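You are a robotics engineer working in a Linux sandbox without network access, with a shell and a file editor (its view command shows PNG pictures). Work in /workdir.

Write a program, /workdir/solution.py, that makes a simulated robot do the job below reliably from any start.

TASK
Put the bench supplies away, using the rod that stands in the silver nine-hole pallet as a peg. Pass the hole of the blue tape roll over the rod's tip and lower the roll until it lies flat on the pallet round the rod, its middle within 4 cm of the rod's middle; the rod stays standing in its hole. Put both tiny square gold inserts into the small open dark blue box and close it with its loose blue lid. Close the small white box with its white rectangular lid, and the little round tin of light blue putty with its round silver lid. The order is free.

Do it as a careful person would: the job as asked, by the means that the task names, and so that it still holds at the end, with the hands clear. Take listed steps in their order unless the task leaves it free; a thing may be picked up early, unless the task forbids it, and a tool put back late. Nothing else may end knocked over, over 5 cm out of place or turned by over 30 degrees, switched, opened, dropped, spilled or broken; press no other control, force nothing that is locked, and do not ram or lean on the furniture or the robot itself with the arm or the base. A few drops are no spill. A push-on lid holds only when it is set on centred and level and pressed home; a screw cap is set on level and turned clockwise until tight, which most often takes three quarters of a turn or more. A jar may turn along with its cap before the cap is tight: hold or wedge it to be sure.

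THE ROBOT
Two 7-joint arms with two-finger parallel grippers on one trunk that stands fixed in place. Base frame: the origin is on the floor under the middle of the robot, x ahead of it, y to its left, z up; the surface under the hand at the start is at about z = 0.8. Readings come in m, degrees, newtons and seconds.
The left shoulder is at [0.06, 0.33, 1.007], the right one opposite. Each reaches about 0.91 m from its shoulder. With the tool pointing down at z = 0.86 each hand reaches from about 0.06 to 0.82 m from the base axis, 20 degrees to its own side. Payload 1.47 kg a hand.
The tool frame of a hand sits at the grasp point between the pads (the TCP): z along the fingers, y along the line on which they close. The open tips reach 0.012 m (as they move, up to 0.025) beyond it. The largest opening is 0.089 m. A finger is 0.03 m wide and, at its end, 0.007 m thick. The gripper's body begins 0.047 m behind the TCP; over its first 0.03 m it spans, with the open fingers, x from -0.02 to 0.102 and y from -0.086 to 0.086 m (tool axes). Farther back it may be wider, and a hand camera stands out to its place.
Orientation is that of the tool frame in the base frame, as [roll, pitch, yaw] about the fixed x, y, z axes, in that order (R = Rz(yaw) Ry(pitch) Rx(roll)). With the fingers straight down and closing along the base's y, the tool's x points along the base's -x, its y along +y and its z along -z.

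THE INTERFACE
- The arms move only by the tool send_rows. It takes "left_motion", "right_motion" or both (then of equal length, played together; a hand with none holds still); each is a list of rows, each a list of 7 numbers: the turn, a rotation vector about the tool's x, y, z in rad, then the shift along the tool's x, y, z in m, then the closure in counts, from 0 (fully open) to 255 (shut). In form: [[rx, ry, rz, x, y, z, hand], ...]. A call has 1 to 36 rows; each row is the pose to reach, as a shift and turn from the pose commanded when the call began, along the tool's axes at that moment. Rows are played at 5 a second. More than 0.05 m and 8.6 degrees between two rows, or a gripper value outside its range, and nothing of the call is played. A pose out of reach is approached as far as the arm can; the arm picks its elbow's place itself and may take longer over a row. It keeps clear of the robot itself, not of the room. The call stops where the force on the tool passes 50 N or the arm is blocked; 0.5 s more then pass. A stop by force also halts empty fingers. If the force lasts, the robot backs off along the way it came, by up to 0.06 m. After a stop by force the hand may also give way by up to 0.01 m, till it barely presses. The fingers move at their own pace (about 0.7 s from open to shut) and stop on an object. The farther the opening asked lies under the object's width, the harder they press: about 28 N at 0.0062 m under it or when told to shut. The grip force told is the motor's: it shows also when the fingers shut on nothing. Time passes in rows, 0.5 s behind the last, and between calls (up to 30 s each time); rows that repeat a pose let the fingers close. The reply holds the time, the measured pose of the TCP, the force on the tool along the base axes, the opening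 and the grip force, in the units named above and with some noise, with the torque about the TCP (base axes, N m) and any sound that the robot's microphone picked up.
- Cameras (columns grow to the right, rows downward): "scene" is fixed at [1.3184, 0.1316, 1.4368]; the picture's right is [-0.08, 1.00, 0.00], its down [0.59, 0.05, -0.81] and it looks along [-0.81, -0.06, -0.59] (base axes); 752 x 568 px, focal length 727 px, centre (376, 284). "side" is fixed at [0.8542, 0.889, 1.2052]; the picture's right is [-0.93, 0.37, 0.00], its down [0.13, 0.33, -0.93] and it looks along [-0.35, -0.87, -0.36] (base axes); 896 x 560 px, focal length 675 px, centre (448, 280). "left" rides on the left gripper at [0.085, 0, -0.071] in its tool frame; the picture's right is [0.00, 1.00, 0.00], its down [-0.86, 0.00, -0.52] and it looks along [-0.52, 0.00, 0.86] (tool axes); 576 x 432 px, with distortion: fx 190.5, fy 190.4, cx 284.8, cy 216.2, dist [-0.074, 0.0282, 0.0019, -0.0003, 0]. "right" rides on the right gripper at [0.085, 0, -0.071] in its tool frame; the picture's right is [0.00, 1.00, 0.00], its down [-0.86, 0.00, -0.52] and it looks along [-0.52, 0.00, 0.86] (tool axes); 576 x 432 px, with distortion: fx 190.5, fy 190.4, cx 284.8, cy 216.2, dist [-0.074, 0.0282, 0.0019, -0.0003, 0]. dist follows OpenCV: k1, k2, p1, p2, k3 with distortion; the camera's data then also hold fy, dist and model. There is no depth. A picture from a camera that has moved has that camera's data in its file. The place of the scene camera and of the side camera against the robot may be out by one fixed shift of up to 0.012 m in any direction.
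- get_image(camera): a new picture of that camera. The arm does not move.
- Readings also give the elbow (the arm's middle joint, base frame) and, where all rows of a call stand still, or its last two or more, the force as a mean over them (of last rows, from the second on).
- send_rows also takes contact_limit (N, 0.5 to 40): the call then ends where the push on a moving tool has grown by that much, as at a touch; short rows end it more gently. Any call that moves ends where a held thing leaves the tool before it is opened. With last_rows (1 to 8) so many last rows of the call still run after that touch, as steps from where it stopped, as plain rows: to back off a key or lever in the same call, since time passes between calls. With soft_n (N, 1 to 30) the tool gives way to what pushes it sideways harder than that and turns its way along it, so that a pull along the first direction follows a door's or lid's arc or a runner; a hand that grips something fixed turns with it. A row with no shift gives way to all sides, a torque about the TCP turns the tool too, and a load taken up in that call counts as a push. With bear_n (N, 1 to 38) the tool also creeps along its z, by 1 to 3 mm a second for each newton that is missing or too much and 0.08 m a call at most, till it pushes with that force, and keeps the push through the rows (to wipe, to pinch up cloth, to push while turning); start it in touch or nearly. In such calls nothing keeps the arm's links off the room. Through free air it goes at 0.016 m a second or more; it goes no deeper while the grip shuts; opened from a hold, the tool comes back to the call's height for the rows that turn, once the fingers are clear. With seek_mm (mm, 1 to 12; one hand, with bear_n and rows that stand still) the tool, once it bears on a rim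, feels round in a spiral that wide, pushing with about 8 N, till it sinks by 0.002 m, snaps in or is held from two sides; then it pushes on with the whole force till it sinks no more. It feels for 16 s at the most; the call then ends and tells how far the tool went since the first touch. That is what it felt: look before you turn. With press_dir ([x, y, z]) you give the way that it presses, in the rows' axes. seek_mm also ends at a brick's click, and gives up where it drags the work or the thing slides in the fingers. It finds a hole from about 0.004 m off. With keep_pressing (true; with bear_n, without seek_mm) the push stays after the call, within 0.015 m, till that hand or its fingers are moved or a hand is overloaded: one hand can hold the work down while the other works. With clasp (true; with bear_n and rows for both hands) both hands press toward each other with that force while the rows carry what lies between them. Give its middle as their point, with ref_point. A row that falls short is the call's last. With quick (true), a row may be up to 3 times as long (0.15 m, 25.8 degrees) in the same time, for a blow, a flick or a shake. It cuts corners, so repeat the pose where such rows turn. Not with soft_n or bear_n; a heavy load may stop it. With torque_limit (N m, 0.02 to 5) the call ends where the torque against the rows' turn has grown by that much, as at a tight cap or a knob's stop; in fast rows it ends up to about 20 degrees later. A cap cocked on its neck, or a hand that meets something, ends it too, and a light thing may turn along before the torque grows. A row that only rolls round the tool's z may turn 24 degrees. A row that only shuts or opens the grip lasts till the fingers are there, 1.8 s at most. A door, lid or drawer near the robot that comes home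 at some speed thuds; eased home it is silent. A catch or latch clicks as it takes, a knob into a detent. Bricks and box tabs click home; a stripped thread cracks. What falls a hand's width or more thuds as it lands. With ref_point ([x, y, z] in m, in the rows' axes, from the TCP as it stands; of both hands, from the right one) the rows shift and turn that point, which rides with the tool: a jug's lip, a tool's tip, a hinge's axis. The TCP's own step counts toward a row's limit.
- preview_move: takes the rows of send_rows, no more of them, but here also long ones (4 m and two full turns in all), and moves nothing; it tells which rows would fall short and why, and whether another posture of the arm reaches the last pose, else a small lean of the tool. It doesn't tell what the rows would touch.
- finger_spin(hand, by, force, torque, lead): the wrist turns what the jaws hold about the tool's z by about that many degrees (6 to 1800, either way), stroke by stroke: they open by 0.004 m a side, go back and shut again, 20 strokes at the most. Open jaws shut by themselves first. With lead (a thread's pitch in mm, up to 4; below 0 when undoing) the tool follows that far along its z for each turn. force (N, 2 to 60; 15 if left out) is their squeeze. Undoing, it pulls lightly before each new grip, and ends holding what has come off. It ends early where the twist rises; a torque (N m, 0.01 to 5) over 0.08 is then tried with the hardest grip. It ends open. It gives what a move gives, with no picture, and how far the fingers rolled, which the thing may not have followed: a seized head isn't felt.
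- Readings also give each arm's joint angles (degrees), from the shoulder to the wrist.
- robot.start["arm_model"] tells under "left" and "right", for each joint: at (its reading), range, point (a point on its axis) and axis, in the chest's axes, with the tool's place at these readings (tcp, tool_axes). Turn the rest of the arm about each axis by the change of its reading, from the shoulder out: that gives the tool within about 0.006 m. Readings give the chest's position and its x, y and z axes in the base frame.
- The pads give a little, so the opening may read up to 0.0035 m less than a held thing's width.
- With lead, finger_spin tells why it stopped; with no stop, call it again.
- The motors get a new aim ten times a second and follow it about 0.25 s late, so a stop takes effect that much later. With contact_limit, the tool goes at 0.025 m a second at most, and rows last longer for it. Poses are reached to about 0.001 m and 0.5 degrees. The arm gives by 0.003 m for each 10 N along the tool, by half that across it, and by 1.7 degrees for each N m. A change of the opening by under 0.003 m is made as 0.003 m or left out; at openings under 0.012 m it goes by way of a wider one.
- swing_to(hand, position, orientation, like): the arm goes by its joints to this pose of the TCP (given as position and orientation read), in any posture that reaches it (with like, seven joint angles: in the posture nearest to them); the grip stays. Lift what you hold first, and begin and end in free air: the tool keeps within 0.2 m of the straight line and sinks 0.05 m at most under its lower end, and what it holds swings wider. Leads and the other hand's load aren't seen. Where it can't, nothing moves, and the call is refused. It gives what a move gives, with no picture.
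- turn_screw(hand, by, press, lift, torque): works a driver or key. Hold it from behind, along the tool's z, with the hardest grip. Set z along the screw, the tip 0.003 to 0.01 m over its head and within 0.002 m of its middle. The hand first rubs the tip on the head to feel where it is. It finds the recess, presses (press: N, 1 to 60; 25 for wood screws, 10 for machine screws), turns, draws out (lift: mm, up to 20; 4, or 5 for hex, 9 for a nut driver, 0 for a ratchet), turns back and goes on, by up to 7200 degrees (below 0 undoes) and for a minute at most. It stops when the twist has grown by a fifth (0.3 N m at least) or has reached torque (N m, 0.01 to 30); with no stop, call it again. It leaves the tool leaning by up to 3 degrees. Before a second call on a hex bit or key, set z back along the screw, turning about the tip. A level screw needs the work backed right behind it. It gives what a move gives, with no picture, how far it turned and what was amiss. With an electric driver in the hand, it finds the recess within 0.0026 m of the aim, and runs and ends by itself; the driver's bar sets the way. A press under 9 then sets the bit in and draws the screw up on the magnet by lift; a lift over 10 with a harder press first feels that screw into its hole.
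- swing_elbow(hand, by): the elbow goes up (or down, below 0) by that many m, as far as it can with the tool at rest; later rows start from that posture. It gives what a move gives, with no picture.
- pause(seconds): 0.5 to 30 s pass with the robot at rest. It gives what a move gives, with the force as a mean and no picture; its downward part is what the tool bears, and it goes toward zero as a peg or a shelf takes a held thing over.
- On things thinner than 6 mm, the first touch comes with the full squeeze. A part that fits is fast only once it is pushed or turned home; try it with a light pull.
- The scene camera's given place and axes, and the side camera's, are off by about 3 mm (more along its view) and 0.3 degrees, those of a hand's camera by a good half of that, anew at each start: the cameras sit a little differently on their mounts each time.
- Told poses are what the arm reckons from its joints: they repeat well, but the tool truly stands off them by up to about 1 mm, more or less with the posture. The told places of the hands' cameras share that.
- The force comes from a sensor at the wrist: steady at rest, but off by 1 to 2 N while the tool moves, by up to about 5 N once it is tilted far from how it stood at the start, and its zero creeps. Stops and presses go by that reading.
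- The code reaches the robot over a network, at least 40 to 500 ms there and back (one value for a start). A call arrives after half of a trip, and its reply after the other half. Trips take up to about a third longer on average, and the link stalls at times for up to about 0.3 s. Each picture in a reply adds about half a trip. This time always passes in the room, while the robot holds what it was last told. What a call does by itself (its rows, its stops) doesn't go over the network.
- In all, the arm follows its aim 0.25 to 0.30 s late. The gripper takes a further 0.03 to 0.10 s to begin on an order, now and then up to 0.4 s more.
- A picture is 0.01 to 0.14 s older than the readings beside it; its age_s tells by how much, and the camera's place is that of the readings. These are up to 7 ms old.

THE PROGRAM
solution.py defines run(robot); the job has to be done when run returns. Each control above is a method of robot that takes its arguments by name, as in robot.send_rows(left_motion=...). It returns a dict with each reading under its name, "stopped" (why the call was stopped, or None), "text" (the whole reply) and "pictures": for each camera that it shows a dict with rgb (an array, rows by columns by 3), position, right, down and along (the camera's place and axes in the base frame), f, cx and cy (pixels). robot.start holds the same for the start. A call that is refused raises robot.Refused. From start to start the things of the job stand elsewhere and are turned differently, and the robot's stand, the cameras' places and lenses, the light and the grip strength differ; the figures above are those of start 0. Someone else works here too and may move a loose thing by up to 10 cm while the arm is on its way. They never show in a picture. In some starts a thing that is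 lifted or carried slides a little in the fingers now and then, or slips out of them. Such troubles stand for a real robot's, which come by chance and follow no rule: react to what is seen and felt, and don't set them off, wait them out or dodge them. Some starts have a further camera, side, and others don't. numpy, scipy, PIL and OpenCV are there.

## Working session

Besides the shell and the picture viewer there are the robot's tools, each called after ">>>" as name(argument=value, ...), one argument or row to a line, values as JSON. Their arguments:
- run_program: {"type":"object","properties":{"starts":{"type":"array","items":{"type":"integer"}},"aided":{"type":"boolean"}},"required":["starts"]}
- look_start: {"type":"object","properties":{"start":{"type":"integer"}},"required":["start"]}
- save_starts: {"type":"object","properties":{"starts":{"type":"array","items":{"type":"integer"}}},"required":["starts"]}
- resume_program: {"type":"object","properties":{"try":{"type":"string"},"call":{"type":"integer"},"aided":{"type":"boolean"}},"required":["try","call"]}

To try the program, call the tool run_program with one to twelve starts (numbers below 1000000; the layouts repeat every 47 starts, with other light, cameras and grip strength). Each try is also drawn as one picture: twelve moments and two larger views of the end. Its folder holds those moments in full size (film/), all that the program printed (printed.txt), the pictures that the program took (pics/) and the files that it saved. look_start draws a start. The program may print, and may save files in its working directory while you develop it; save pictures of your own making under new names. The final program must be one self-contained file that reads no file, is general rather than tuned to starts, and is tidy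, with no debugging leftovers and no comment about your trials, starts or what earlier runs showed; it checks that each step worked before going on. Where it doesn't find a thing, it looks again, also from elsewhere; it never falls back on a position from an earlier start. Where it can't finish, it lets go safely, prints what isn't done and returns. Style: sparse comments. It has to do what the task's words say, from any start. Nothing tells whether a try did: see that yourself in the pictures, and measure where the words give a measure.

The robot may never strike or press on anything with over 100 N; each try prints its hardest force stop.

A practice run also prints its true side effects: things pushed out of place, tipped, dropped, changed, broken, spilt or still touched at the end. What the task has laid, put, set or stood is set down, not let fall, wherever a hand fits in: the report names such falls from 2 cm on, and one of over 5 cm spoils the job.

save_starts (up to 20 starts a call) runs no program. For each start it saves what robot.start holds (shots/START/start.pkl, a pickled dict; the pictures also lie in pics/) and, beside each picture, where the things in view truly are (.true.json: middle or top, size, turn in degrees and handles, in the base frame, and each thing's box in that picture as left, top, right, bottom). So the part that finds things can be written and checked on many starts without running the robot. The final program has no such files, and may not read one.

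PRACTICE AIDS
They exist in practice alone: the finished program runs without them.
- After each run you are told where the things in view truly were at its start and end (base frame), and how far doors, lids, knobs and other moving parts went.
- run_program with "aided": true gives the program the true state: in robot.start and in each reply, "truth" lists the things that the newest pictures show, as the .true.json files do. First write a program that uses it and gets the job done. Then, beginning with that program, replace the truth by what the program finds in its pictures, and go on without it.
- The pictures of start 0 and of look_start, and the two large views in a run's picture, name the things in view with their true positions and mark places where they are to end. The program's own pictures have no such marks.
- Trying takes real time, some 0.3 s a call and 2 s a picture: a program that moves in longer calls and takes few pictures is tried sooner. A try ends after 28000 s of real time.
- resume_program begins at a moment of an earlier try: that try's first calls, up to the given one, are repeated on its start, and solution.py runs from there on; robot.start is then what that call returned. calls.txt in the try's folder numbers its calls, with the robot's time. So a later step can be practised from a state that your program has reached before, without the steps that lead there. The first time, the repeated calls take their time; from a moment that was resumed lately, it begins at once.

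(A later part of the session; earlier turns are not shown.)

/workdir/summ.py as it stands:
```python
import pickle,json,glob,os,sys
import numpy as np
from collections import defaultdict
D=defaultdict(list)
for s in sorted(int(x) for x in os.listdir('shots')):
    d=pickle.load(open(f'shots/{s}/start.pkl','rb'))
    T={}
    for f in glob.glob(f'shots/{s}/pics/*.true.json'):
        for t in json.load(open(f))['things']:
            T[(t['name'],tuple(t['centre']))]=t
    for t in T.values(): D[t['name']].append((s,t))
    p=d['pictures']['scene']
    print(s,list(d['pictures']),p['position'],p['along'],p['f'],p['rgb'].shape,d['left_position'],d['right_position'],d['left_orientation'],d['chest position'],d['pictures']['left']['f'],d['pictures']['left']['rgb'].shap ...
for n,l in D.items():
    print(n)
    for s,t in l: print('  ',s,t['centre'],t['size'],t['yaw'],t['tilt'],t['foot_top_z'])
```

```bash
cd /workdir; mkdir -p v; cat > mont.py <<'E'
import sys,cv2,numpy as np
def mont(ims,cols,out,w=None,labels=None):
    if w is None: w=ims[0].shape[1]
    h=int(round(w*ims[0].shape[0]/ims[0].shape[1]))
    rows=(len(ims)+cols-1)//cols
    M=np.zeros((rows*h,cols*w,3),np.uint8)
    for i,im in enumerate(ims):
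        t=cv2.resize(im,(w,h),interpolation=cv2.INTER_AREA if w<im.shape[1] else cv2.INTER_CUBIC)
        if labels: cv2.putText(t,str(labels[i]),(4,14),0,0.5,(0,255,255),1)
        M[i//cols*h:(i//cols+1)*h,i%cols*w:(i%cols+1)*w]=t
    cv2.imwrite(out,M)
if __name__=='__main__':
    out,cols,w=sys.argv[1],int(sys.argv[2]),int(sys.argv[3])
    fs=sys.argv[4:]
    mont([cv2.imread(f) for f in fs],cols,out,w,[f.replace('/pics/','/').replace('.png','')[-22:] for f in fs])
E
python3 mont.py v/a.png 3 600 shots/{1,2,3,4,5,9,10,13,30}/pics/000_scene.png
python3 summ.py 2>/dev/null | awk '/^insert box$/,/^putty tin$/' | cut -c1-70
```

```text
insert box
   0 [0.628, 0.28, 0.823] [0.031, 0.047, 0.047] 75.0 0 [0.8, 0.847]
   1 [0.496, 0.148, 0.823] [0.031, 0.047, 0.047] 17.0 0 [0.8, 0.847]
   2 [0.634, 0.088, 0.823] [0.031, 0.047, 0.047] -67.0 0 [0.8, 0.847]
   3 [0.469, 0.395, 0.823] [0.031, 0.047, 0.047] -103.0 0 [0.8, 0.847]
   4 [0.587, 0.286, 0.823] [0.031, 0.047, 0.047] 67.0 0 [0.8, 0.847]
   5 [0.516, 0.192, 0.823] [0.031, 0.047, 0.047] -9.0 0 [0.8, 0.847]
   6 [0.635, 0.107, 0.823] [0.031, 0.047, 0.047] 115.0 0 [0.8, 0.847]
   7 [0.644, 0.225, 0.823] [0.031, 0.047, 0.047] 121.0 0 [0.8, 0.847]
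   8 [0.462, 0.319, 0.823] [0.031, 0.047, 0.047] 170.0 0 [0.8, 0.847]
   9 [0.615, 0.322, 0.823] [0.031, 0.047, 0.047] 97.0 0 [0.8, 0.847]
   10 [0.564, -0.269, 0.823] [0.031, 0.047, 0.047] 63.0 0 [0.8, 0.847]
   11 [0.695, 0.134, 0.823] [0.031, 0.047, 0.047] -80.0 0 [0.8, 0.847]
   12 [0.598, 0.174, 0.823] [0.031, 0.047, 0.047] -173.0 0 [0.8, 0.847
   13 [0.632, 0.162, 0.823] [0.031, 0.047, 0.047] 63.0 0 [0.8, 0.847]
   14 [0.537, 0.317, 0.823] [0.031, 0.047, 0.047] -160.0 0 [0.8, 0.847
   15 [0.665, 0.22, 0.823] [0.031, 0.047, 0.047] 119.0 0 [0.8, 0.847]
   16 [0.69, 0.328, 0.823] [0.031, 0.047, 0.047] 97.0 0 [0.8, 0.847]
   17 [0.746, 0.126, 0.823] [0.031, 0.047, 0.047] -96.0 0 [0.8, 0.847]
   18 [0.553, 0.156, 0.823] [0.031, 0.047, 0.047] -179.0 0 [0.8, 0.847
   19 [0.659, 0.314, 0.823] [0.031, 0.047, 0.047] -58.0 0 [0.8, 0.847]
   20 [0.725, 0.341, 0.823] [0.031, 0.047, 0.047] 152.0 0 [0.8, 0.847]
   21 [0.525, 0.098, 0.823] [0.031, 0.047, 0.047] 75.0 0 [0.8, 0.847]
   22 [0.54, 0.262, 0.823] [0.031, 0.047, 0.047] -37.0 0 [0.8, 0.847]
   23 [0.779, 0.263, 0.823] [0.031, 0.047, 0.047] 163.0 0 [0.8, 0.847]
   24 [0.737, 0.313, 0.823] [0.031, 0.047, 0.047] 72.0 0 [0.8, 0.847]
   25 [0.619, 0.212, 0.823] [0.031, 0.047, 0.047] -50.0 0 [0.8, 0.847]
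   26 [0.506, 0.245, 0.823] [0.031, 0.047, 0.047] -164.0 0 [0.8, 0.847
   27 [0.595, 0.192, 0.823] [0.031, 0.047, 0.047] 19.0 0 [0.8, 0.847]
   28 [0.544, 0.307, 0.823] [0.031, 0.047, 0.047] 96.0 0 [0.8, 0.847]
   29 [0.559, 0.028, 0.823] [0.031, 0.047, 0.047] -97.0 0 [0.8, 0.847]
   30 [0.572, -0.313, 0.823] [0.031, 0.047, 0.047] -2.0 0 [0.8, 0.847]
label box
   0 [0.602, 0.212, 0.822] [0.031, 0.053, 0.044] 94.0 0 [0.8, 0.844]
   1 [0.675, 0.173, 0.822] [0.031, 0.053, 0.044] -107.0 0 [0.8, 0.844]
   2 [0.603, -0.038, 0.822] [0.031, 0.053, 0.044] -149.0 0 [0.8, 0.844
   3 [0.431, 0.333, 0.822] [0.031, 0.053, 0.044] 68.0 0 [0.8, 0.844]
   4 [0.565, 0.201, 0.822] [0.031, 0.053, 0.044] -172.0 0 [0.8, 0.844]
   5 [0.696, 0.297, 0.822] [0.031, 0.053, 0.044] 170.0 0 [0.8, 0.844]
   6 [0.696, 0.179, 0.822] [0.031, 0.053, 0.044] -157.0 0 [0.8, 0.844]
   7 [0.475, 0.265, 0.822] [0.031, 0.053, 0.044] 6.0 0 [0.8, 0.844]
   8 [0.651, 0.128, 0.822] [0.031, 0.053, 0.044] 131.0 0 [0.8, 0.844]
   9 [0.397, 0.03, 0.822] [0.031, 0.053, 0.044] 129.0 0 [0.8, 0.844]
   10 [0.677, -0.366, 0.822] [0.031, 0.053, 0.044] 48.0 0 [0.8, 0.844]
   11 [0.538, 0.133, 0.822] [0.031, 0.053, 0.044] -19.0 0 [0.8, 0.844]
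   12 [0.594, 0.348, 0.822] [0.031, 0.053, 0.044] 56.0 0 [0.8, 0.844]
   13 [0.684, 0.083, 0.822] [0.031, 0.053, 0.044] 53.0 0 [0.8, 0.844]
   14 [0.615, 0.279, 0.822] [0.031, 0.053, 0.044] 155.0 0 [0.8, 0.844]
   15 [0.51, 0.029, 0.822] [0.031, 0.053, 0.044] 38.0 0 [0.8, 0.844]
   16 [0.666, 0.204, 0.822] [0.031, 0.053, 0.044] -104.0 0 [0.8, 0.844
   17 [0.596, 0.097, 0.822] [0.031, 0.053, 0.044] 107.0 0 [0.8, 0.844]
   18 [0.619, -0.094, 0.822] [0.031, 0.053, 0.044] 121.0 0 [0.8, 0.844
   19 [0.561, 0.083, 0.822] [0.031, 0.053, 0.044] -129.0 0 [0.8, 0.844
   20 [0.564, 0.104, 0.822] [0.031, 0.053, 0.044] -112.0 0 [0.8, 0.844
   21 [0.629, 0.27, 0.822] [0.031, 0.053, 0.044] -154.0 0 [0.8, 0.844]
   22 [0.624, 0.294, 0.822] [0.031, 0.053, 0.044] 135.0 0 [0.8, 0.844]
   23 [0.54, 0.183, 0.822] [0.031, 0.053, 0.044] 106.0 0 [0.8, 0.844]
   24 [0.552, 0.221, 0.822] [0.031, 0.053, 0.044] -8.0 0 [0.8, 0.844]
   25 [0.611, 0.316, 0.822] [0.031, 0.053, 0.044] -103.0 0 [0.8, 0.844
   26 [0.567, -0.041, 0.822] [0.031, 0.053, 0.044] 178.0 0 [0.8, 0.844
   27 [0.571, 0.259, 0.822] [0.031, 0.053, 0.044] 74.0 0 [0.8, 0.844]
   28 [0.467, 0.395, 0.822] [0.031, 0.053, 0.044] 41.0 0 [0.8, 0.844]
   29 [0.518, 0.198, 0.822] [0.031, 0.053, 0.044] -5.0 0 [0.8, 0.844]
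   30 [0.6, -0.177, 0.822] [0.031, 0.053, 0.044] 1.0 0 [0.8, 0.844]
putty tin
```

View /workdir/v/a.png

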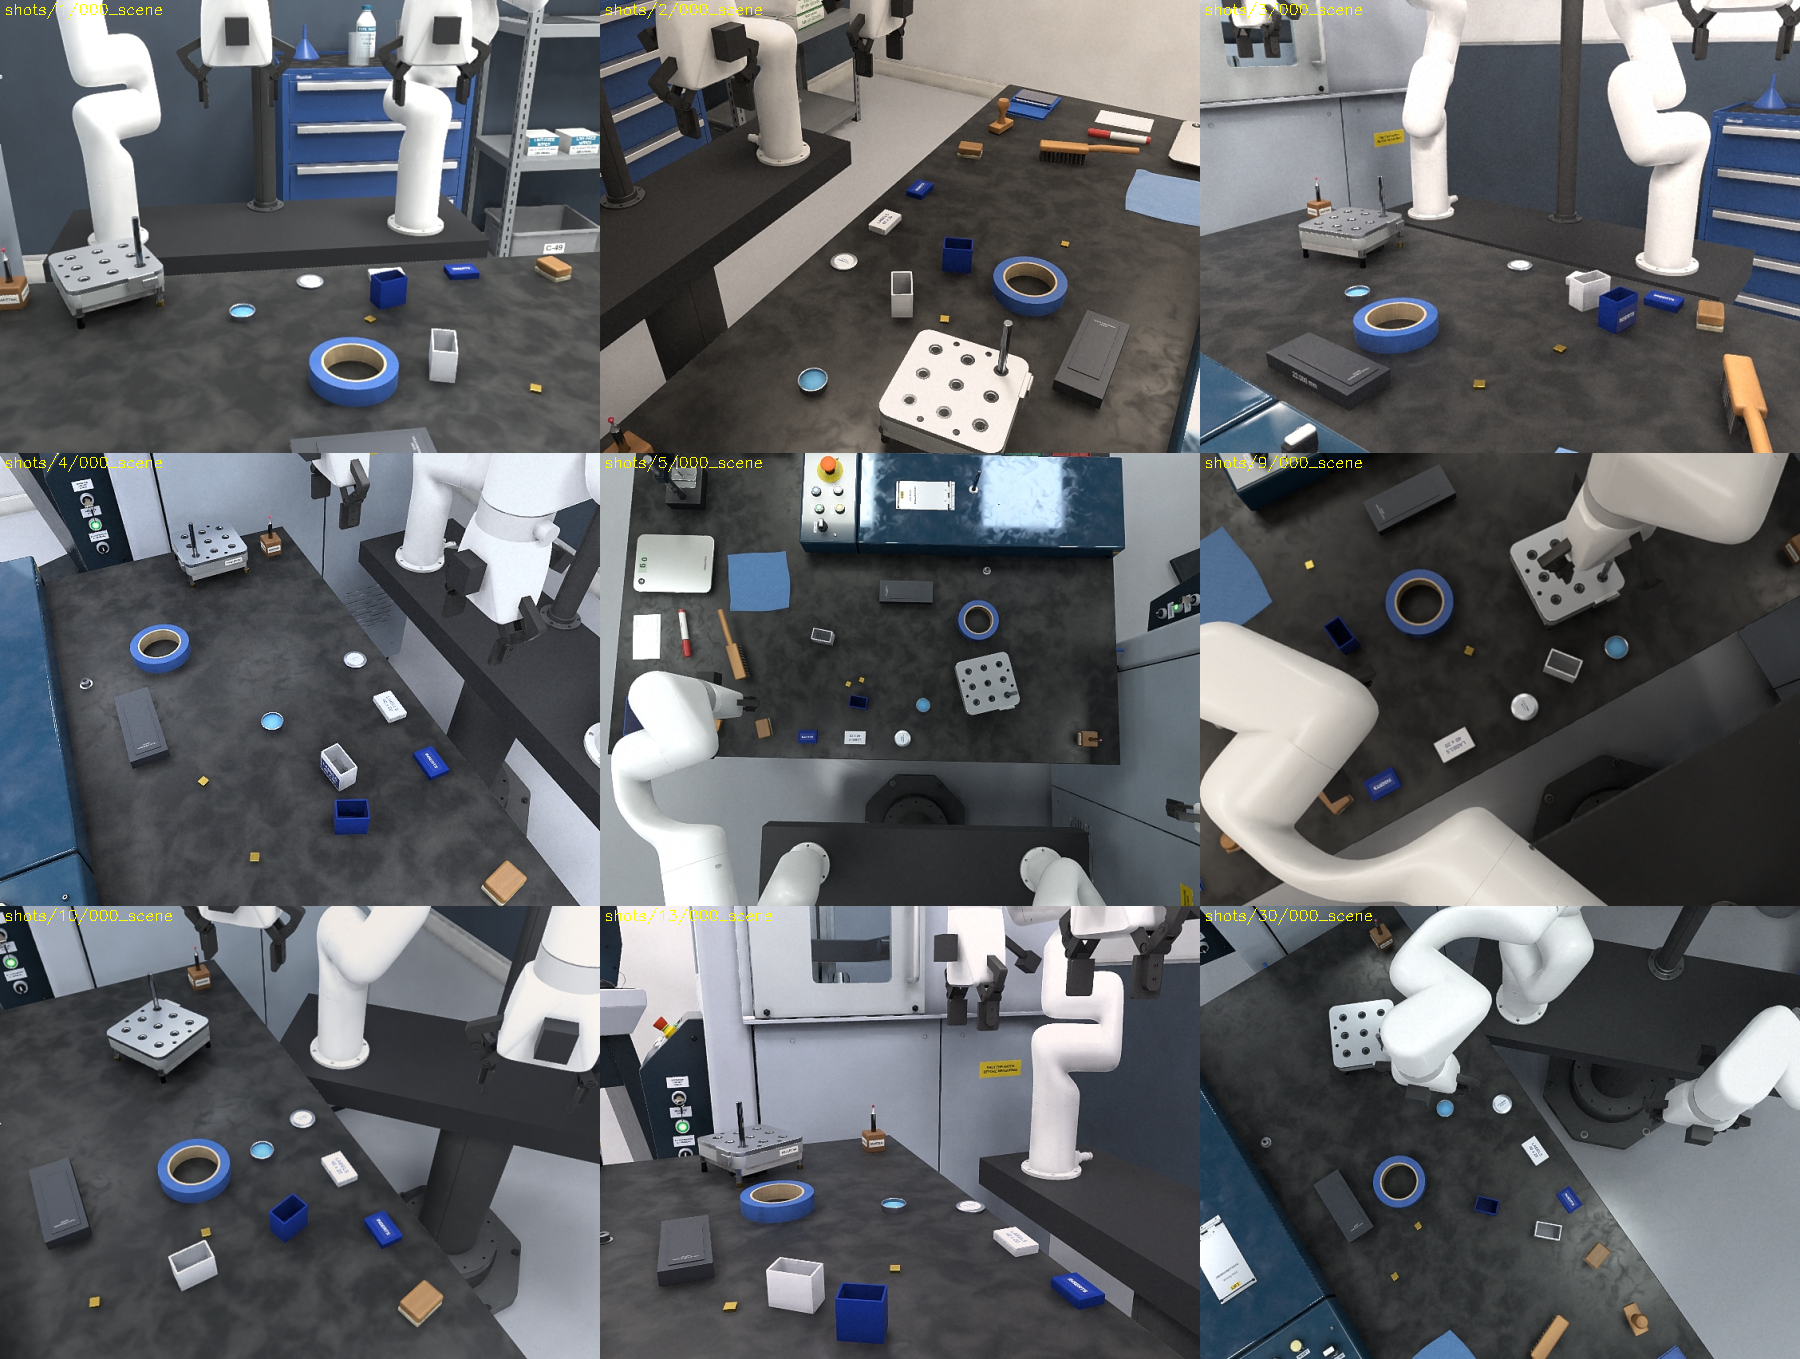

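```bash
cd /workdir; cat > crops.py <<'E'
import json,cv2,glob,numpy as np
from mont import mont
names=['putty tin','putty tin lid','insert box','insert box lid','label box','label box lid','aluminium rod pallet']
ims=[]
for n in names:
    c=[]
    for f in glob.glob('shots/*/pics/000_s*.true.json'):
        for t in json.load(open(f))['things']:
            if t['name']==n:
                b=t['box'];c.append((max(b[2]-b[0],b[3]-b[1]),f,b))
    c.sort(reverse=True)
    for _,f,b in c[:16:2]:
        im=cv2.imread(f.replace('.true.json','.png'))
        s=int(max(b[2]-b[0],b[3]-b[1])*1.2)
        ims.append(cv2.resize(cv2.getRectSubPix(im,(s,s),((b[0]+b[2])/2,(b[1]+b[3])/2)),(200,200),interpolation=cv2.INTER_CUBIC))
mont(ims,8,'v/a.png')
E
python3 crops.py
```

```text
Traceback (most recent call last):
  File "/workdir/crops.py", line 10, in <module>
    b=t['box'];c.append((max(b[2]-b[0],b[3]-b[1]),f,b))
      ~^^^^^^^
KeyError: 'box'
```

View /workdir/v/a.png

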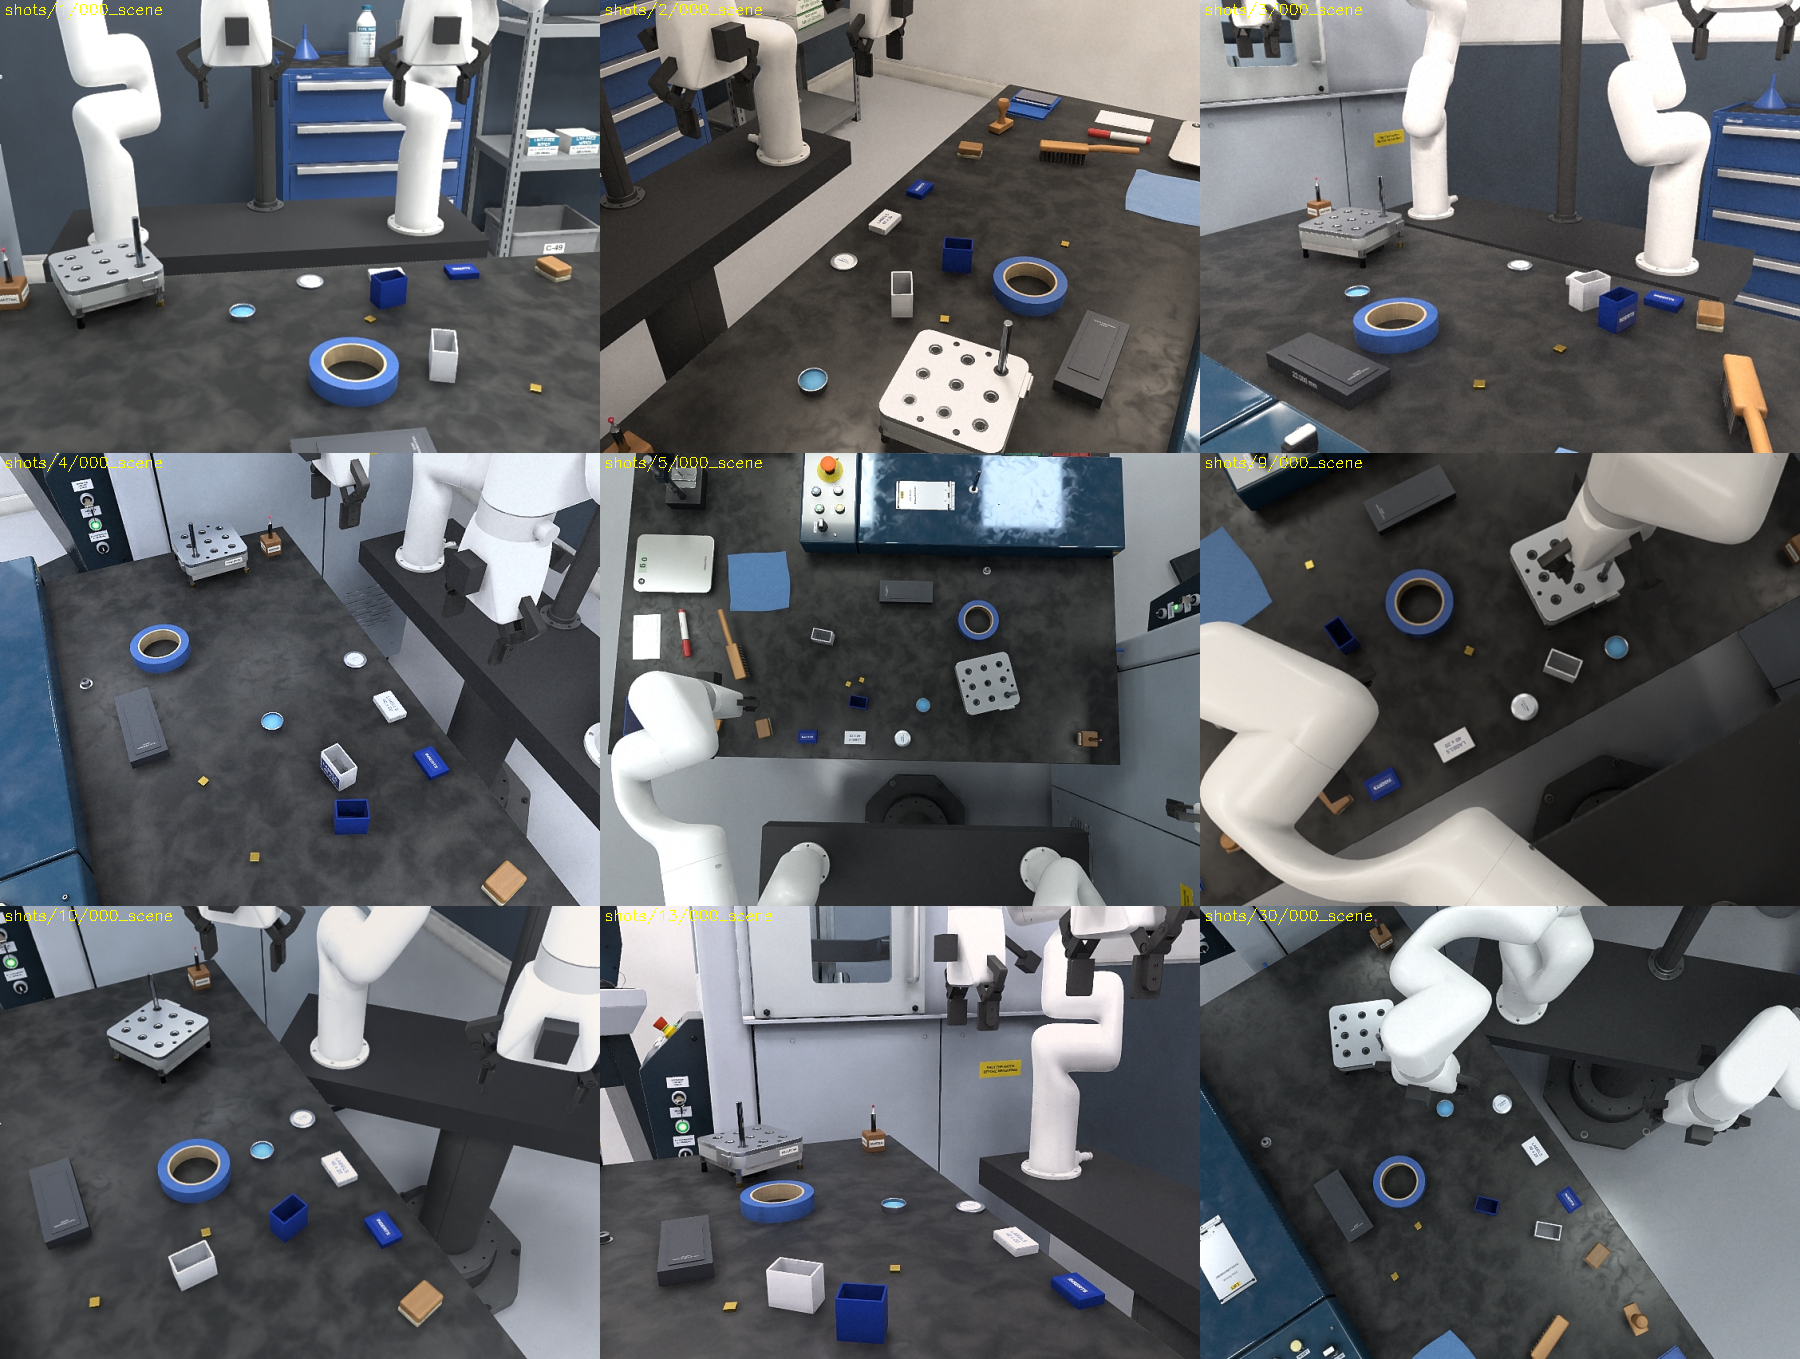

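```bash
cd /workdir; sed -i "s/if t\['name'\]==n:/if t['name']==n and 'box' in t:/; s#v/a.png#v/b.png#" crops.py; python3 crops.py
```

```text
(no output)
```

View /workdir/v/b.png

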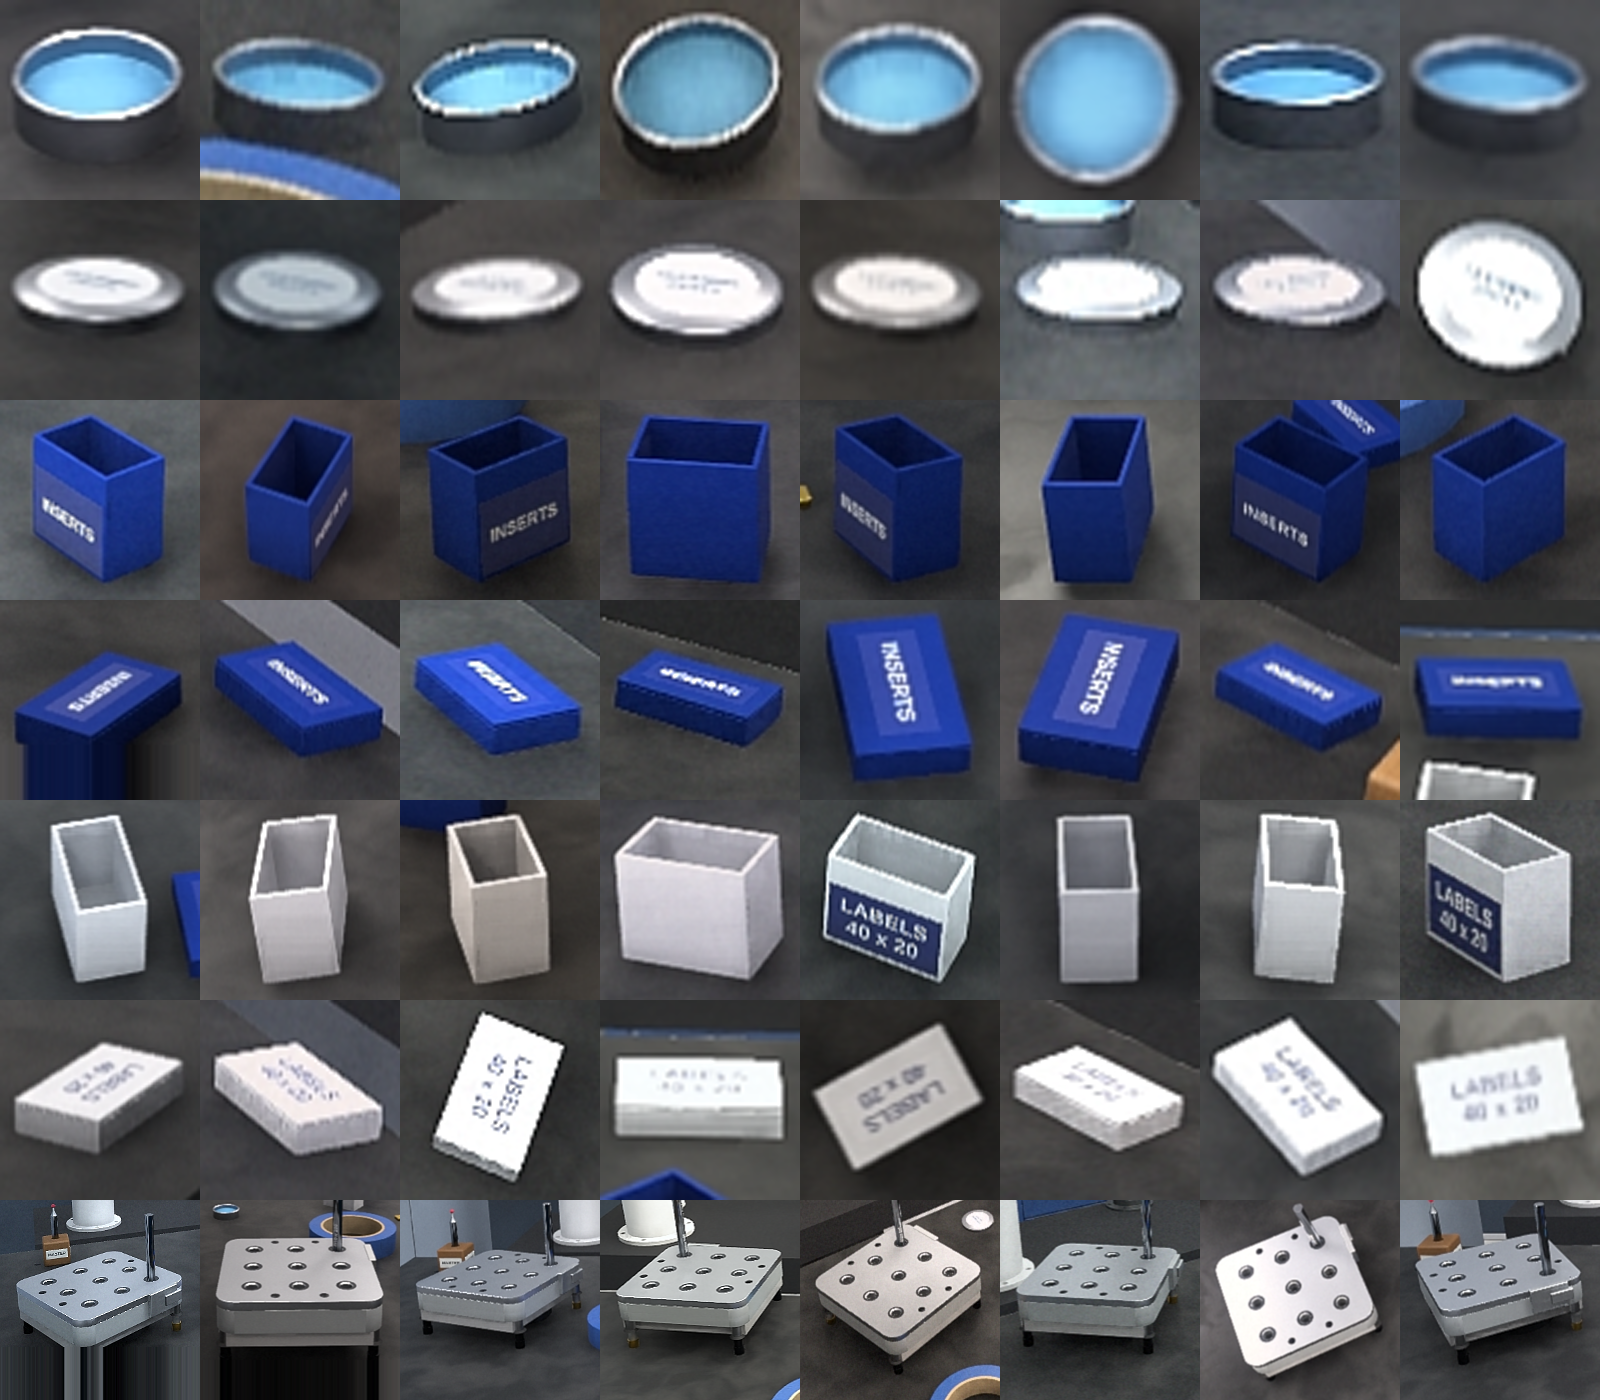

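```bash
cd /workdir; mkdir -p exp; cat > exp/base.py <<'E'
import numpy as np, pickle, time
from scipy.spatial.transform import Rotation as Rot
def tool_R(yaw, tilt=0.0):
    # yaw: heading of the tool's -x; tilt>0: fingers lean toward that heading
    return (Rot.from_euler('z', yaw, degrees=True)*Rot.from_euler('y', 180-tilt, degrees=True)).as_matrix()
class B:
    def __init__(s, robot):
        s.r=robot; s.last=robot.start; s.grip={'left':0,'right':0}; s.log=[]
        s.truth={}
        s.note(robot.start)
    def note(s,rep):
        s.last={**s.last,**rep}
        for t in rep.get('truth',[]) or []:
            s.truth[t['name']]=t
        return rep
    def pose(s,h):
        return np.array(s.last[h+'_position']), Rot.from_euler('xyz',s.last[h+'_orientation'],degrees=True).as_matrix()
    def rows(s,h,p,R,step=0.04,astep=7.5):
        p0,R0=s.pose(h)
        if R is None: R=R0
        d=R0.T@(np.array(p)-p0); w=Rot.from_matrix(R0.T@R).as_rotvec()
        n=int(max(1,np.ceil(np.linalg.norm(d)/step),np.ceil(np.degrees(np.linalg.norm(w))/astep)))
        return [[*map(float,w*k/n),*map(float,d*k/n),s.grip[h]] for k in range(1,n+1)]
    def go(s,h,p,R=None,g=None,step=0.04,hold=0,**kw):
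        if g is not None: s.grip[h]=g
        while True:
            rows=s.rows(h,p,R,step)
            rep=s.note(s.r.send_rows(**{h+'_motion':(rows+[rows[-1]]*hold)[:36]},**kw))
            if len(rows)<=36 or rep['stopped']: break
        s.say(h,'go',np.round(p,4))
        return rep
    def hand(s,h,g,n=1):
        s.grip[h]=g
        rep=s.note(s.r.send_rows(**{h+'_motion':[[0]*6+[g]]*n}))
        s.say(h,'hand',g)
        return rep
    def say(s,h,*a):
        l=s.last
        print(*a,'| t',l['time_s'],l[h+'_position'],l[h+'_orientation'],'F',l[h+'_wrist_force'],'T',l[h+'_torque'],'gap',l[h+'_finger_gap'],l[h+'_finger_force'],'q',np.round(l[h+'_joint angles']).astype(int),l['stopped'])
    def pic(s,c,tag=''):
        rep=s.note(s.r.get_image(camera=c))
        s.log.append((tag,c,rep))
        return rep
    def save(s):
        pickle.dump(s.log,open('log.pkl','wb'))
E
cat > exp/e1.py <<'E'
def run(robot):
    b=B(robot)
    print(robot.start.keys()); print(robot.start['truth'][:2])
    h='left'
    rep=b.go(h,[0.47,0.333,0.95],tool_R(0))
    print(rep.keys(), rep['text'], list(rep['pictures']))
    for g in (50,100,150,200,230,255,0): b.hand(h,g)
    rep=robot.preview_move(left_motion=[[0,0,0,-0.2,0,0,0],[0,0,0,-0.45,0,0,0]]); print(rep)
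    rep=robot.preview_move(left_motion=[[0,0,a,0,0,0,0] for a in (0.5,1,1.5,2,2.5,3)]); print(rep['text'])
    rep=robot.preview_move(left_motion=[[0,0,-a,0,0,0,0] for a in (0.5,1,1.5,2,2.5,3)]); print(rep['text'])
    b.go(h,[0.47,0.333,0.87],tool_R(0))
    rep=b.pic(h); print(rep.keys(), rep['text'])
    b.go(h,[0.47,0.333,0.83],tool_R(0)); b.pic(h); b.pic('side')
    b.go(h,[0.47,0.333,0.92],tool_R(0))
    b.go(h,[0.628,0.28,0.92],tool_R(0)); b.pic(h)
    b.go(h,[0.628,0.28,0.88],tool_R(0)); b.pic(h)
    b.go(h,[0.628,0.28,0.92],tool_R(0))
    b.go(h,[0.68,0.42,0.92],tool_R(-20))
    b.go(h,[0.68,0.42,0.84],tool_R(-20))
    for g in (0,100,150,215,255):
        b.hand(h,g)
        rep=b.go(h,[0.68,0.42,0.80],tool_R(-20),step=0.002,contact_limit=3)
        if g==0: print(rep['text'])
        if g in (0,215): b.pic('side'); b.pic('scene'); b.pic(h)
        b.go(h,[0.68,0.42,0.835],tool_R(-20))
    b.go(h,[0.68,0.42,0.87],tool_R(70),g=200); b.pic('side'); b.pic('scene')
    b.save()
E
cat exp/base.py exp/e1.py > solution.py
```

```text
(no output)
```

>>> run_program(
  starts=[0],
  aided=true,
)

```text
start 0: the program ran to its end; ended at 52 s after 48 calls; force stops 0; side effects: none; picture: runs/003_start0/film.png
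truly, at the start (base frame, m): masking tape middle [0.782, -0.158, 0.812], turned -160.0 degrees; aluminium rod pallet middle [0.551, -0.108, 0.833], turned 166.0 degrees; square carbide insert middle [0.691, 0.277, 0.802], turned 114.0 degrees; insert box middle [0.628, 0.28, 0.823], turned 75.0 degrees; square carbide insert middle [0.825, 0.373, 0.802], turned -95.0 degrees; label box middle [0.602, 0.212, 0.822], turned 94.0 degrees; putty tin middle [0.545, 0.116, 0.806], turned 30.0 degrees; carbide rod blank middle [0.597, -0.076, 0.894], turned 166.0 degrees; putty tin lid middle [0.47, 0.073, 0.803], turned 180.0 degrees; insert box lid middle [0.47, 0.333, 0.806], turned 180.0 degrees; label box lid middle [0.47, 0.203, 0.806], turned 180.0 degrees; felt oiling block middle [0.49, 0.5, 0.812], turned -165.0 degrees; ruby tipped master pin middle [0.48, -0.38, 0.852], turned 180.0 degrees
truly, at the end (base frame, m): masking tape middle [0.782, -0.158, 0.812], turned -160.0 degrees; aluminium rod pallet middle [0.551, -0.108, 0.833], turned 166.0 degrees; square carbide insert middle [0.691, 0.277, 0.802], turned 114.0 degrees; insert box middle [0.628, 0.28, 0.823], turned 75.0 degrees; square carbide insert middle [0.825, 0.373, 0.802], turned -95.0 degrees; label box middle [0.602, 0.212, 0.822], turned 94.0 degrees; putty tin middle [0.545, 0.116, 0.806], turned 30.0 degrees; bench brush middle [0.717, 0.597, 0.822], turned -160.0 degrees; felt oiling block middle [0.49, 0.5, 0.812], turned -165.0 degrees; carbide rod blank middle [0.597, -0.076, 0.894], turned 166.0 degrees; insert box lid middle [0.47, 0.333, 0.806], turned 180.0 degrees; wiping cloth middle [0.908, 0.541, 0.801], its own corners [[0.984, 0.636, 0.802], [0.819, 0.618, 0.801], [0.834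, 0.452, 0.801], [1.0, 0.47, 0.801]], 100% lying open; putty tin lid middle [0.47, 0.073, 0.803], turned 180.0 degrees; rubber stamp middle [0.5, 0.65, 0.839], turned -100.0 degrees; label box lid middle [0.47, 0.203, 0.806], turned 180.0 degrees; marker pen middle [0.75, 0.74, 0.809], turned -168.0 degrees
-174] stopped in row 9 (left hand): the force on the tool changed by as much as was asked; the commanded pose now lies on the row's line, as far along as the tool got
go [0.68  0.42  0.835] | t 34.1 [0.6805, 0.42, 0.8351] [-180.0, 0.0, 160.0] F [-0.1, -0.2, 0.1] T [0.02, -0.01, 0.0] gap 0.0541 0.1 q [ 126  -83  -87   80  -83   94 -174] None
hand 150 | t 35.2 [0.6806, 0.42, 0.8351] [-180.0, 0.0, 160.0] F [-0.2, -0.2, 0.2] T [0.04, -0.03, 0.0] gap 0.0368 0.1 q [ 126  -83  -87   80  -83   94 -174] None
go [0.68 0.42 0.8 ] | t 37.6 [0.68, 0.4199, 0.8244] [-180.0, 0.0, 160.0] F [0.0, -0.4, 0.7] T [0.04, 0.01, 0.0] gap 0.0368 0.1 q [ 126  -83  -88   80  -84   93 -174] stopped in row 8 (left hand): the force on the tool changed by as much as was asked; the commanded pose now lies on the row's line, as far along as the tool got
go [0.68  0.42  0.835] | t 38.6 [0.68, 0.42, 0.835] [-180.0, 0.0, 160.0] F [0.1, -0.2, 0.3] T [0.04, 0.01, 0.0] gap 0.0368 0.1 q [ 126  -82  -87   80  -83   94 -174] None
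hand 215 | t 40.0 [0.6801, 0.4198, 0.8352] [-180.0, 0.0, 160.0] F [0.1, -0.1, 0.2] T [0.01, 0.01, 0.0] gap 0.0141 0.0 q [ 126  -82  -87   80  -83   94 -174] None
go [0.68 0.42 0.8 ] | t 42.1 [0.6802, 0.4199, 0.8255] [-180.0, 0.0, 159.9] F [-0.1, -0.3, 0.9] T [0.04, -0.01, 0.0] gap 0.0141 0.0 q [ 126  -83  -88   80  -84   93 -174] stopped in row 8 (left hand): the force on the tool changed by as much as was asked; the commanded pose now lies on the row's line, as far along as the tool got
go [0.68  0.42  0.835] | t 43.8 [0.6799, 0.4199, 0.8349] [-180.0, 0.0, 160.0] F [0.0, -0.1, 0.1] T [0.03, 0.0, 0.0] gap 0.0141 0.0 q [ 126  -82  -87   80  -83   94 -174] None
hand 255 | t 44.9 [0.68, 0.4199, 0.8348] [-180.0, 0.0, 160.0] F [-0.2, -0.1, 0.0] T [0.02, -0.03, 0.0] gap 0.0 22.5 q [ 126  -82  -87   80  -83   94 -174] None
go [0.68 0.42 0.8 ] | t 47.2 [0.6799, 0.4197, 0.8243] [-180.0, 0.0, 160.0] F [-0.1, -0.4, 0.9] T [0.03, 0.01, 0.01] gap 0.0 22.5 q [ 126  -83  -88   80  -83   93 -174] stopped in row 8 (left hand): the force on the tool changed by as much as was asked; the commanded pose now lies on the row's line, as far along as the tool got
go [0.68  0.42  0.835] | t 48.1 [0.68, 0.4205, 0.8349] [-180.0, 0.0, 160.0] F [0.0, -0.3, 0.5] T [0.05, 0.01, 0.0] gap 0.0 22.6 q [ 126  -82  -88   80  -83   94 -174] None
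go [0.68 0.42 0.87] | t 51.3 [0.6805, 0.4205, 0.8703] [-179.9, -0.1, -109.8] F [0.0, -0.2, 0.5] T [0.03, 0.01, 0.0] gap 0.0189 0.1 q [126 -76 -89  78 -76  93 -85] None
```

```bash
cd /workdir; ls runs/003_start0 runs/003_start0/*/; head -c 9000 runs/003_start0/printed.txt | cut -c1-700; head -5 runs/003_start0/calls.txt | cut -c1-300
```

```text
runs/003_start0:
calls.txt
film
film.png
log.pkl
pics
printed.txt
solution.py

runs/003_start0/film/:
00_0s.png
01_6s.png
02_11s.png
03_17s.png
04_23s.png
05_28s.png
06_33s.png
07_39s.png
08_43s.png
09_48s.png
10_52s.png
11_52s.png

runs/003_start0/pics/:
000_left.json
000_left.png
000_right.json
000_right.png
000_scene.json
000_scene.png
000_side.json
000_side.png
015_left.json
015_left.png
017_left.json
017_left.png
018_side.json
018_side.png
022_left.json
022_left.png
024_left.json
024_left.png
031_side.json
031_side.png
033_scene.json
033_scene.png
034_left.json
034_left.png
046_side.json
046_side.png
047_scene.json
047_scene.png
048_left.json
048_left.png
055_side.json
055_side.png
056_scene.json
056_scene.png
dict_keys(['stopped', 'text', 'time_s', 'left_position', 'left_orientation', 'left_wrist_force', 'left_torque', 'left_finger_gap', 'left_finger_force', 'left_joint angles', 'left_elbow', 'right_position', 'right_orientation', 'right_wrist_force', 'right_torque', 'right_finger_gap', 'right_finger_force', 'right_joint angles', 'right_elbow', 'chest position', 'chest axes', 'truth', 'pictures', 'arm_model'])
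[{'name': 'masking tape', 'centre': [0.782, -0.158, 0.812], 'size': [0.112, 0.112, 0.025], 'yaw': -160.0, 'tilt': 0, 'foot_top_z': [0.8, 0.825]}, {'name': 'aluminium rod pallet', 'centre': [0.551, -0.108, 0.833], 'size': [0.15, 0.14, 0.065], 'yaw': 166.0, 'tilt': 0, 'foot_top_z': [0.8, 0.865]}]
go [0.47  0.333 0.95 ] | t 2.0 [0.4698, 0.3332, 0.9499] [180.0, -0.1, -179.8] F [0.0, 0.2, 0.3] T [-0.02, -0.01, 0.0] gap 0.0888 0.0 q [  92  -59  -70  126  -54   87 -137] None
dict_keys(['stopped', 'text', 'time_s', 'left_position', 'left_orientation', 'left_wrist_force', 'left_torque', 'left_finger_gap', 'left_finger_force', 'left_joint angles', 'left_elbow', 'right_position', 'right_orientation', 'right_wrist_force', 'right_torque', 'right_finger_gap', 'right_finger_force', 'right_joint angles', 'right_elbow', "left joints allow a turn about the tool's z of", 'chest position', 'chest axes', 'truth', 'pictures']) time_s: 2.0
left_position: [0.4698, 0.3332, 0.9499]
left_orientation: [180.0, -0.1, -179.8]
left_wrist_force: [0.0, 0.2, 0.3]
left_torque: [-0.02, -0.01, 0.0]
left_finger_gap: 0.0888
left_finger_force: 0.0
left_joint angles: [92.0, -59.3, -69.9, 126.0, -53.9, 86.7, -137.3]
left_elbow: [0.118, 0.571, 1.172]
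right_position: [0.4626, -0.0049, 1.0715]
right_orientation: [-180.0, 0.0, -180.0]
right_wrist_force: [0.0, -0.3, -0.2]
right_torque: [0.04, 0.0, 0.0]
right_finger_gap: 0.0888
right_finger_force: 0.0
right_joint angles: [27.8, 7.9, 12.2, 90.4, -1.7, 81.9, -139.8]
right_elbow: [0.1349, -0.2779, 1.2901]
left joints allow a turn about the tool's z of: [40.0, -350.0]
chest position: [0.0001, 0.0, 1.0069]
chest axes: [[1.0, 0.0, 0.0001], [0.0, 1.0, 0.0], [-0.0001, 0.0, 1.0]] []
hand 50 | t 3.4 [0.4697, 0.3333, 0.9501] [180.0, 0.0, -179.8] F [0.1, -0.2, 0.2] T [0.03, 0.01, 0.0] gap 0.072 0.2 q [  92  -59  -70  126  -54   87 -137] None
hand 100 | t 4.5 [0.4697, 0.3333, 0.9501] [180.0, 0.0, -179.8] F [0.1, -0.3, 0.1] T [0.04, 0.01, 0.01] gap 0.0541 0.1 q [  92  -59  -70  126  -54   87 -137] None
hand 150 | t 5.6 [0.4697, 0.3333, 0.9501] [180.0, 0.0, -179.8] F [-0.1, -0.1, 0.0] T [0.02, -0.02, 0.01] gap 0.0368 0.0 q [  92  -59  -70  126  -54   87 -137] None
hand 200 | t 6.7 [0.4697, 0.3333, 0.9501] [180.0, 0.0, -179.8] F [-0.1, -0.3, -0.1] T [0.06, -0.02, 0.0] gap 0.0189 0.0 q [  92  -59  -70  126  -54   87 -137] None
hand 230 | t 7.8 [0.4697, 0.3333, 0.9501] [180.0, 0.0, -179.8] F [-0.1, -0.4, 0.1] T [0.06, -0.02, 0.01] gap 0.008 0.2 q [  92  -59  -70  126  -54   87 -137] None
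hand 255 | t 8.9 [0.4697, 0.3333, 0.9501] [180.0, 0.0, -179.8] F [0.1, -0.1, 0.0] T [0.02, 0.0, 0.0] gap 0.0 21.8 q [  92  -59  -70  126  -54   87 -137] None
hand 0 | t 10.5 [0.4697, 0.3333, 0.9501] [180.0, 0.0, -179.8] F [0.0, -0.2, 0.1] T [0.03, -0.01, 0.0] gap 0.0888 0.1 q [  92  -59  -70  126  -54   87 -137] None
{'stopped': None, 'text': 'left hand would fall short: row 2 (row 2: the arm is stretched; short by 0.164 m and 0.0 degrees; no clear posture reaches the last pose from here)', 'left hand would fall short': 'row 2 (row 2: the arm is stretched; short by 0.164 m and 0.0 degrees; no clear posture reaches the last pose from here)', 'truth': [{'name': 'masking tape', 'centre': [0.782, -0.158, 0.812], 'size': [0.112, 0.112, 0.025], 'yaw': -160.0, 'tilt': 0, 'foot_top_z': [0.8, 0.825]}, {'name': 'aluminium rod pallet', 'centre': [0.551, -0.108, 0.833], 'size': [0.15, 0.14, 0.065], 'yaw': 166.0, 'tilt': 0, 'foot_top_z': [0.8, 0.865]}, {'name': 'square carbide insert', 'centre': [0.691, 0.277, 0.802]
left hand would fall short: row 3, 4, 5, 6 (row 3: joint 2, 7 at its end (1 is at the shoulder); short by 0.001 m and 31.0 degrees; another posture of the arm reaches the last pose)
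every row is in reach
go [0.47  0.333 0.87 ] | t 12.3 [0.47, 0.3327, 0.8698] [179.9, -0.4, 179.7] F [0.4, -0.1, 0.6] T [0.01, 0.05, 0.0] gap 0.0888 0.2 q [  94  -62  -80  132  -62   78 -135] None
dict_keys(['stopped', 'text', 'taken', 'truth', 'pictures']) taken
go [0.47  0.333 0.83 ] | t 13.4 [0.4698, 0.3319, 0.8305] [179.9, 0.1, -179.8] F [-0.2, -0.3, 0.4] T [0.04, -0.03, 0.0] gap 0.0888 0.1 q [  95  -62  -86  134  -67   73 -133] None
go [0.47  0.333 0.92 ] | t 15.3 [0.47, 0.3347, 0.9203] [-179.5, 0.2, 179.7] F [0.3, 0.1, 0.5] T [-0.02, 0.05, -0.01] gap 0.0888 0.1 q [  91  -60  -73  129  -57   83 -138] None
go [0.628 0.28  0.92 ] | t 17.0 [0.6284, 0.2803, 0.9191] [180.0, -0.1, -179.8] F [0.3, -0.4, 0.6] T [0.05, 0.03, -0.01] gap 0.0888 0.0 q [ 129  -58  -95   92  -58   85 -141] None
go [0.628 0.28  0.88 ] | t 18.3 [0.6281, 0.2804, 0.8802] [179.9, 0.1, -179.8] F [0.2, 0.5, 0.3] T [-0.06, 0.03, 0.0] gap 0.0888 0.0 q [ 129  -61  -97   96  -61   81 -140] None
go [0.628 0.28  0.92 ] | t 19.5 [0.6278, 0.2804, 0.92] [-180.0, 0.0, 179.7] F [0.0, 0.0, -0.1] T [0.03, -0.01, 0.0] gap 0.0888 0.1 q [ 129  -58  -95   93  -58   85 -142] None
go [0.68 0.42 0.92] | t 21.3 [0.6802, 0.4192, 0.92] [-180.0, 0.1, 160.0] F [0.1, -0.1, 0.1] T [0.02, 0.02, 0.0] gap 0.0888 0.1 q [ 128  -77  -81   74  -79  102 -176] None
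go [0.68 0.42 0.84] | t 22.6 [0.6798, 0.4209, 0.8402] [179.8, -0.1, 160.2] F [0.1, -0.4, 0.4] T [0.05, 0.02, 0.0] gap 0.0888 0.0 q [ 126  -82  -87   80  -83   95 -174] None
hand 0 | t 23.5 [0.6798, 0.421, 0.8404] [179.8, -0.1, 160.2] F [0.2, -0.3, 0.4] T [0.05, 0.03, 0.0] gap 0.0888 0.1 q [ 126  -82  -87   80  -83   95 -174] None
go [0.68 0.42 0.8 ] | t 27.5 [0.68, 0.42, 0.8124] [179.9, -0.1, 160.1] F [-0.1, -0.2, 0.8] T [0.0, 0.02, -0.01] gap 0.0888 0.0 q [ 126  -85  -88   81  -85   93 -173] stopped in row 17 (left hand): the force on the tool changed by as much as was asked; the commanded pose now lies on the row's line, as far along as the tool got
time_s: 27.5
left_position: [0.68, 0.42, 0.8124]
left_orientation: [179.9, -0.1, 160.1]
left_wrist_force: [-0.1, -0.2, 0.8]
left_torque: [0.0, 0.02, -0.01]
left_finger_gap: 0.0888
left_finger_force: 0.0
left_joint angles: [125.5, -84.9, -87.7, 80.8, -85.4, 93.1, -173.3]
left_elbow: [0.272, 0.5369, 1.0349]
right_position: [0.4625, -0.0047, 1.0715]
right_orientation: [-180.0, 0.0, -180.0]
right_wrist_force: [-0.1, 0.2, -0.2]
right_torque: [-0.03, -0.01, 0.0]
right_finger_gap: 0.0888
right_finger_force: 0.0
right_joint angles: [27.8, 7.9, 12.2, 90.3, -1.7, 81.9, -139.8]
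right_elbow: [0.135, -0.278, 1.29]
left joints allow a turn about the tool's z of: [0.0, -350.0]
chest position: [0.0001, 0.0, 1.0069]
chest axes: [[1.0, 0.0, 0.0], [0.0, 1.0, 0.0], [0.0, 0.0, 1.0]]
stopped in row 17 (left hand): the force on the tool changed by as much as was asked; the commanded pose now lies on the row's line, as far along as the tool got
go [0.68  0.42  0.835] | t 29.5 [0.6794, 0.4196, 0.8349] [-179.8, 0.1, 159.8] F [0.0, 0.0, 0.3] T [-0.01, 0.0, 0.0] gap 0.0888 0.0 q 
1 2.0 s send_rows
2 3.4 s send_rows
3 4.5 s send_rows
4 5.6 s send_rows
5 6.7 s send_rows
```

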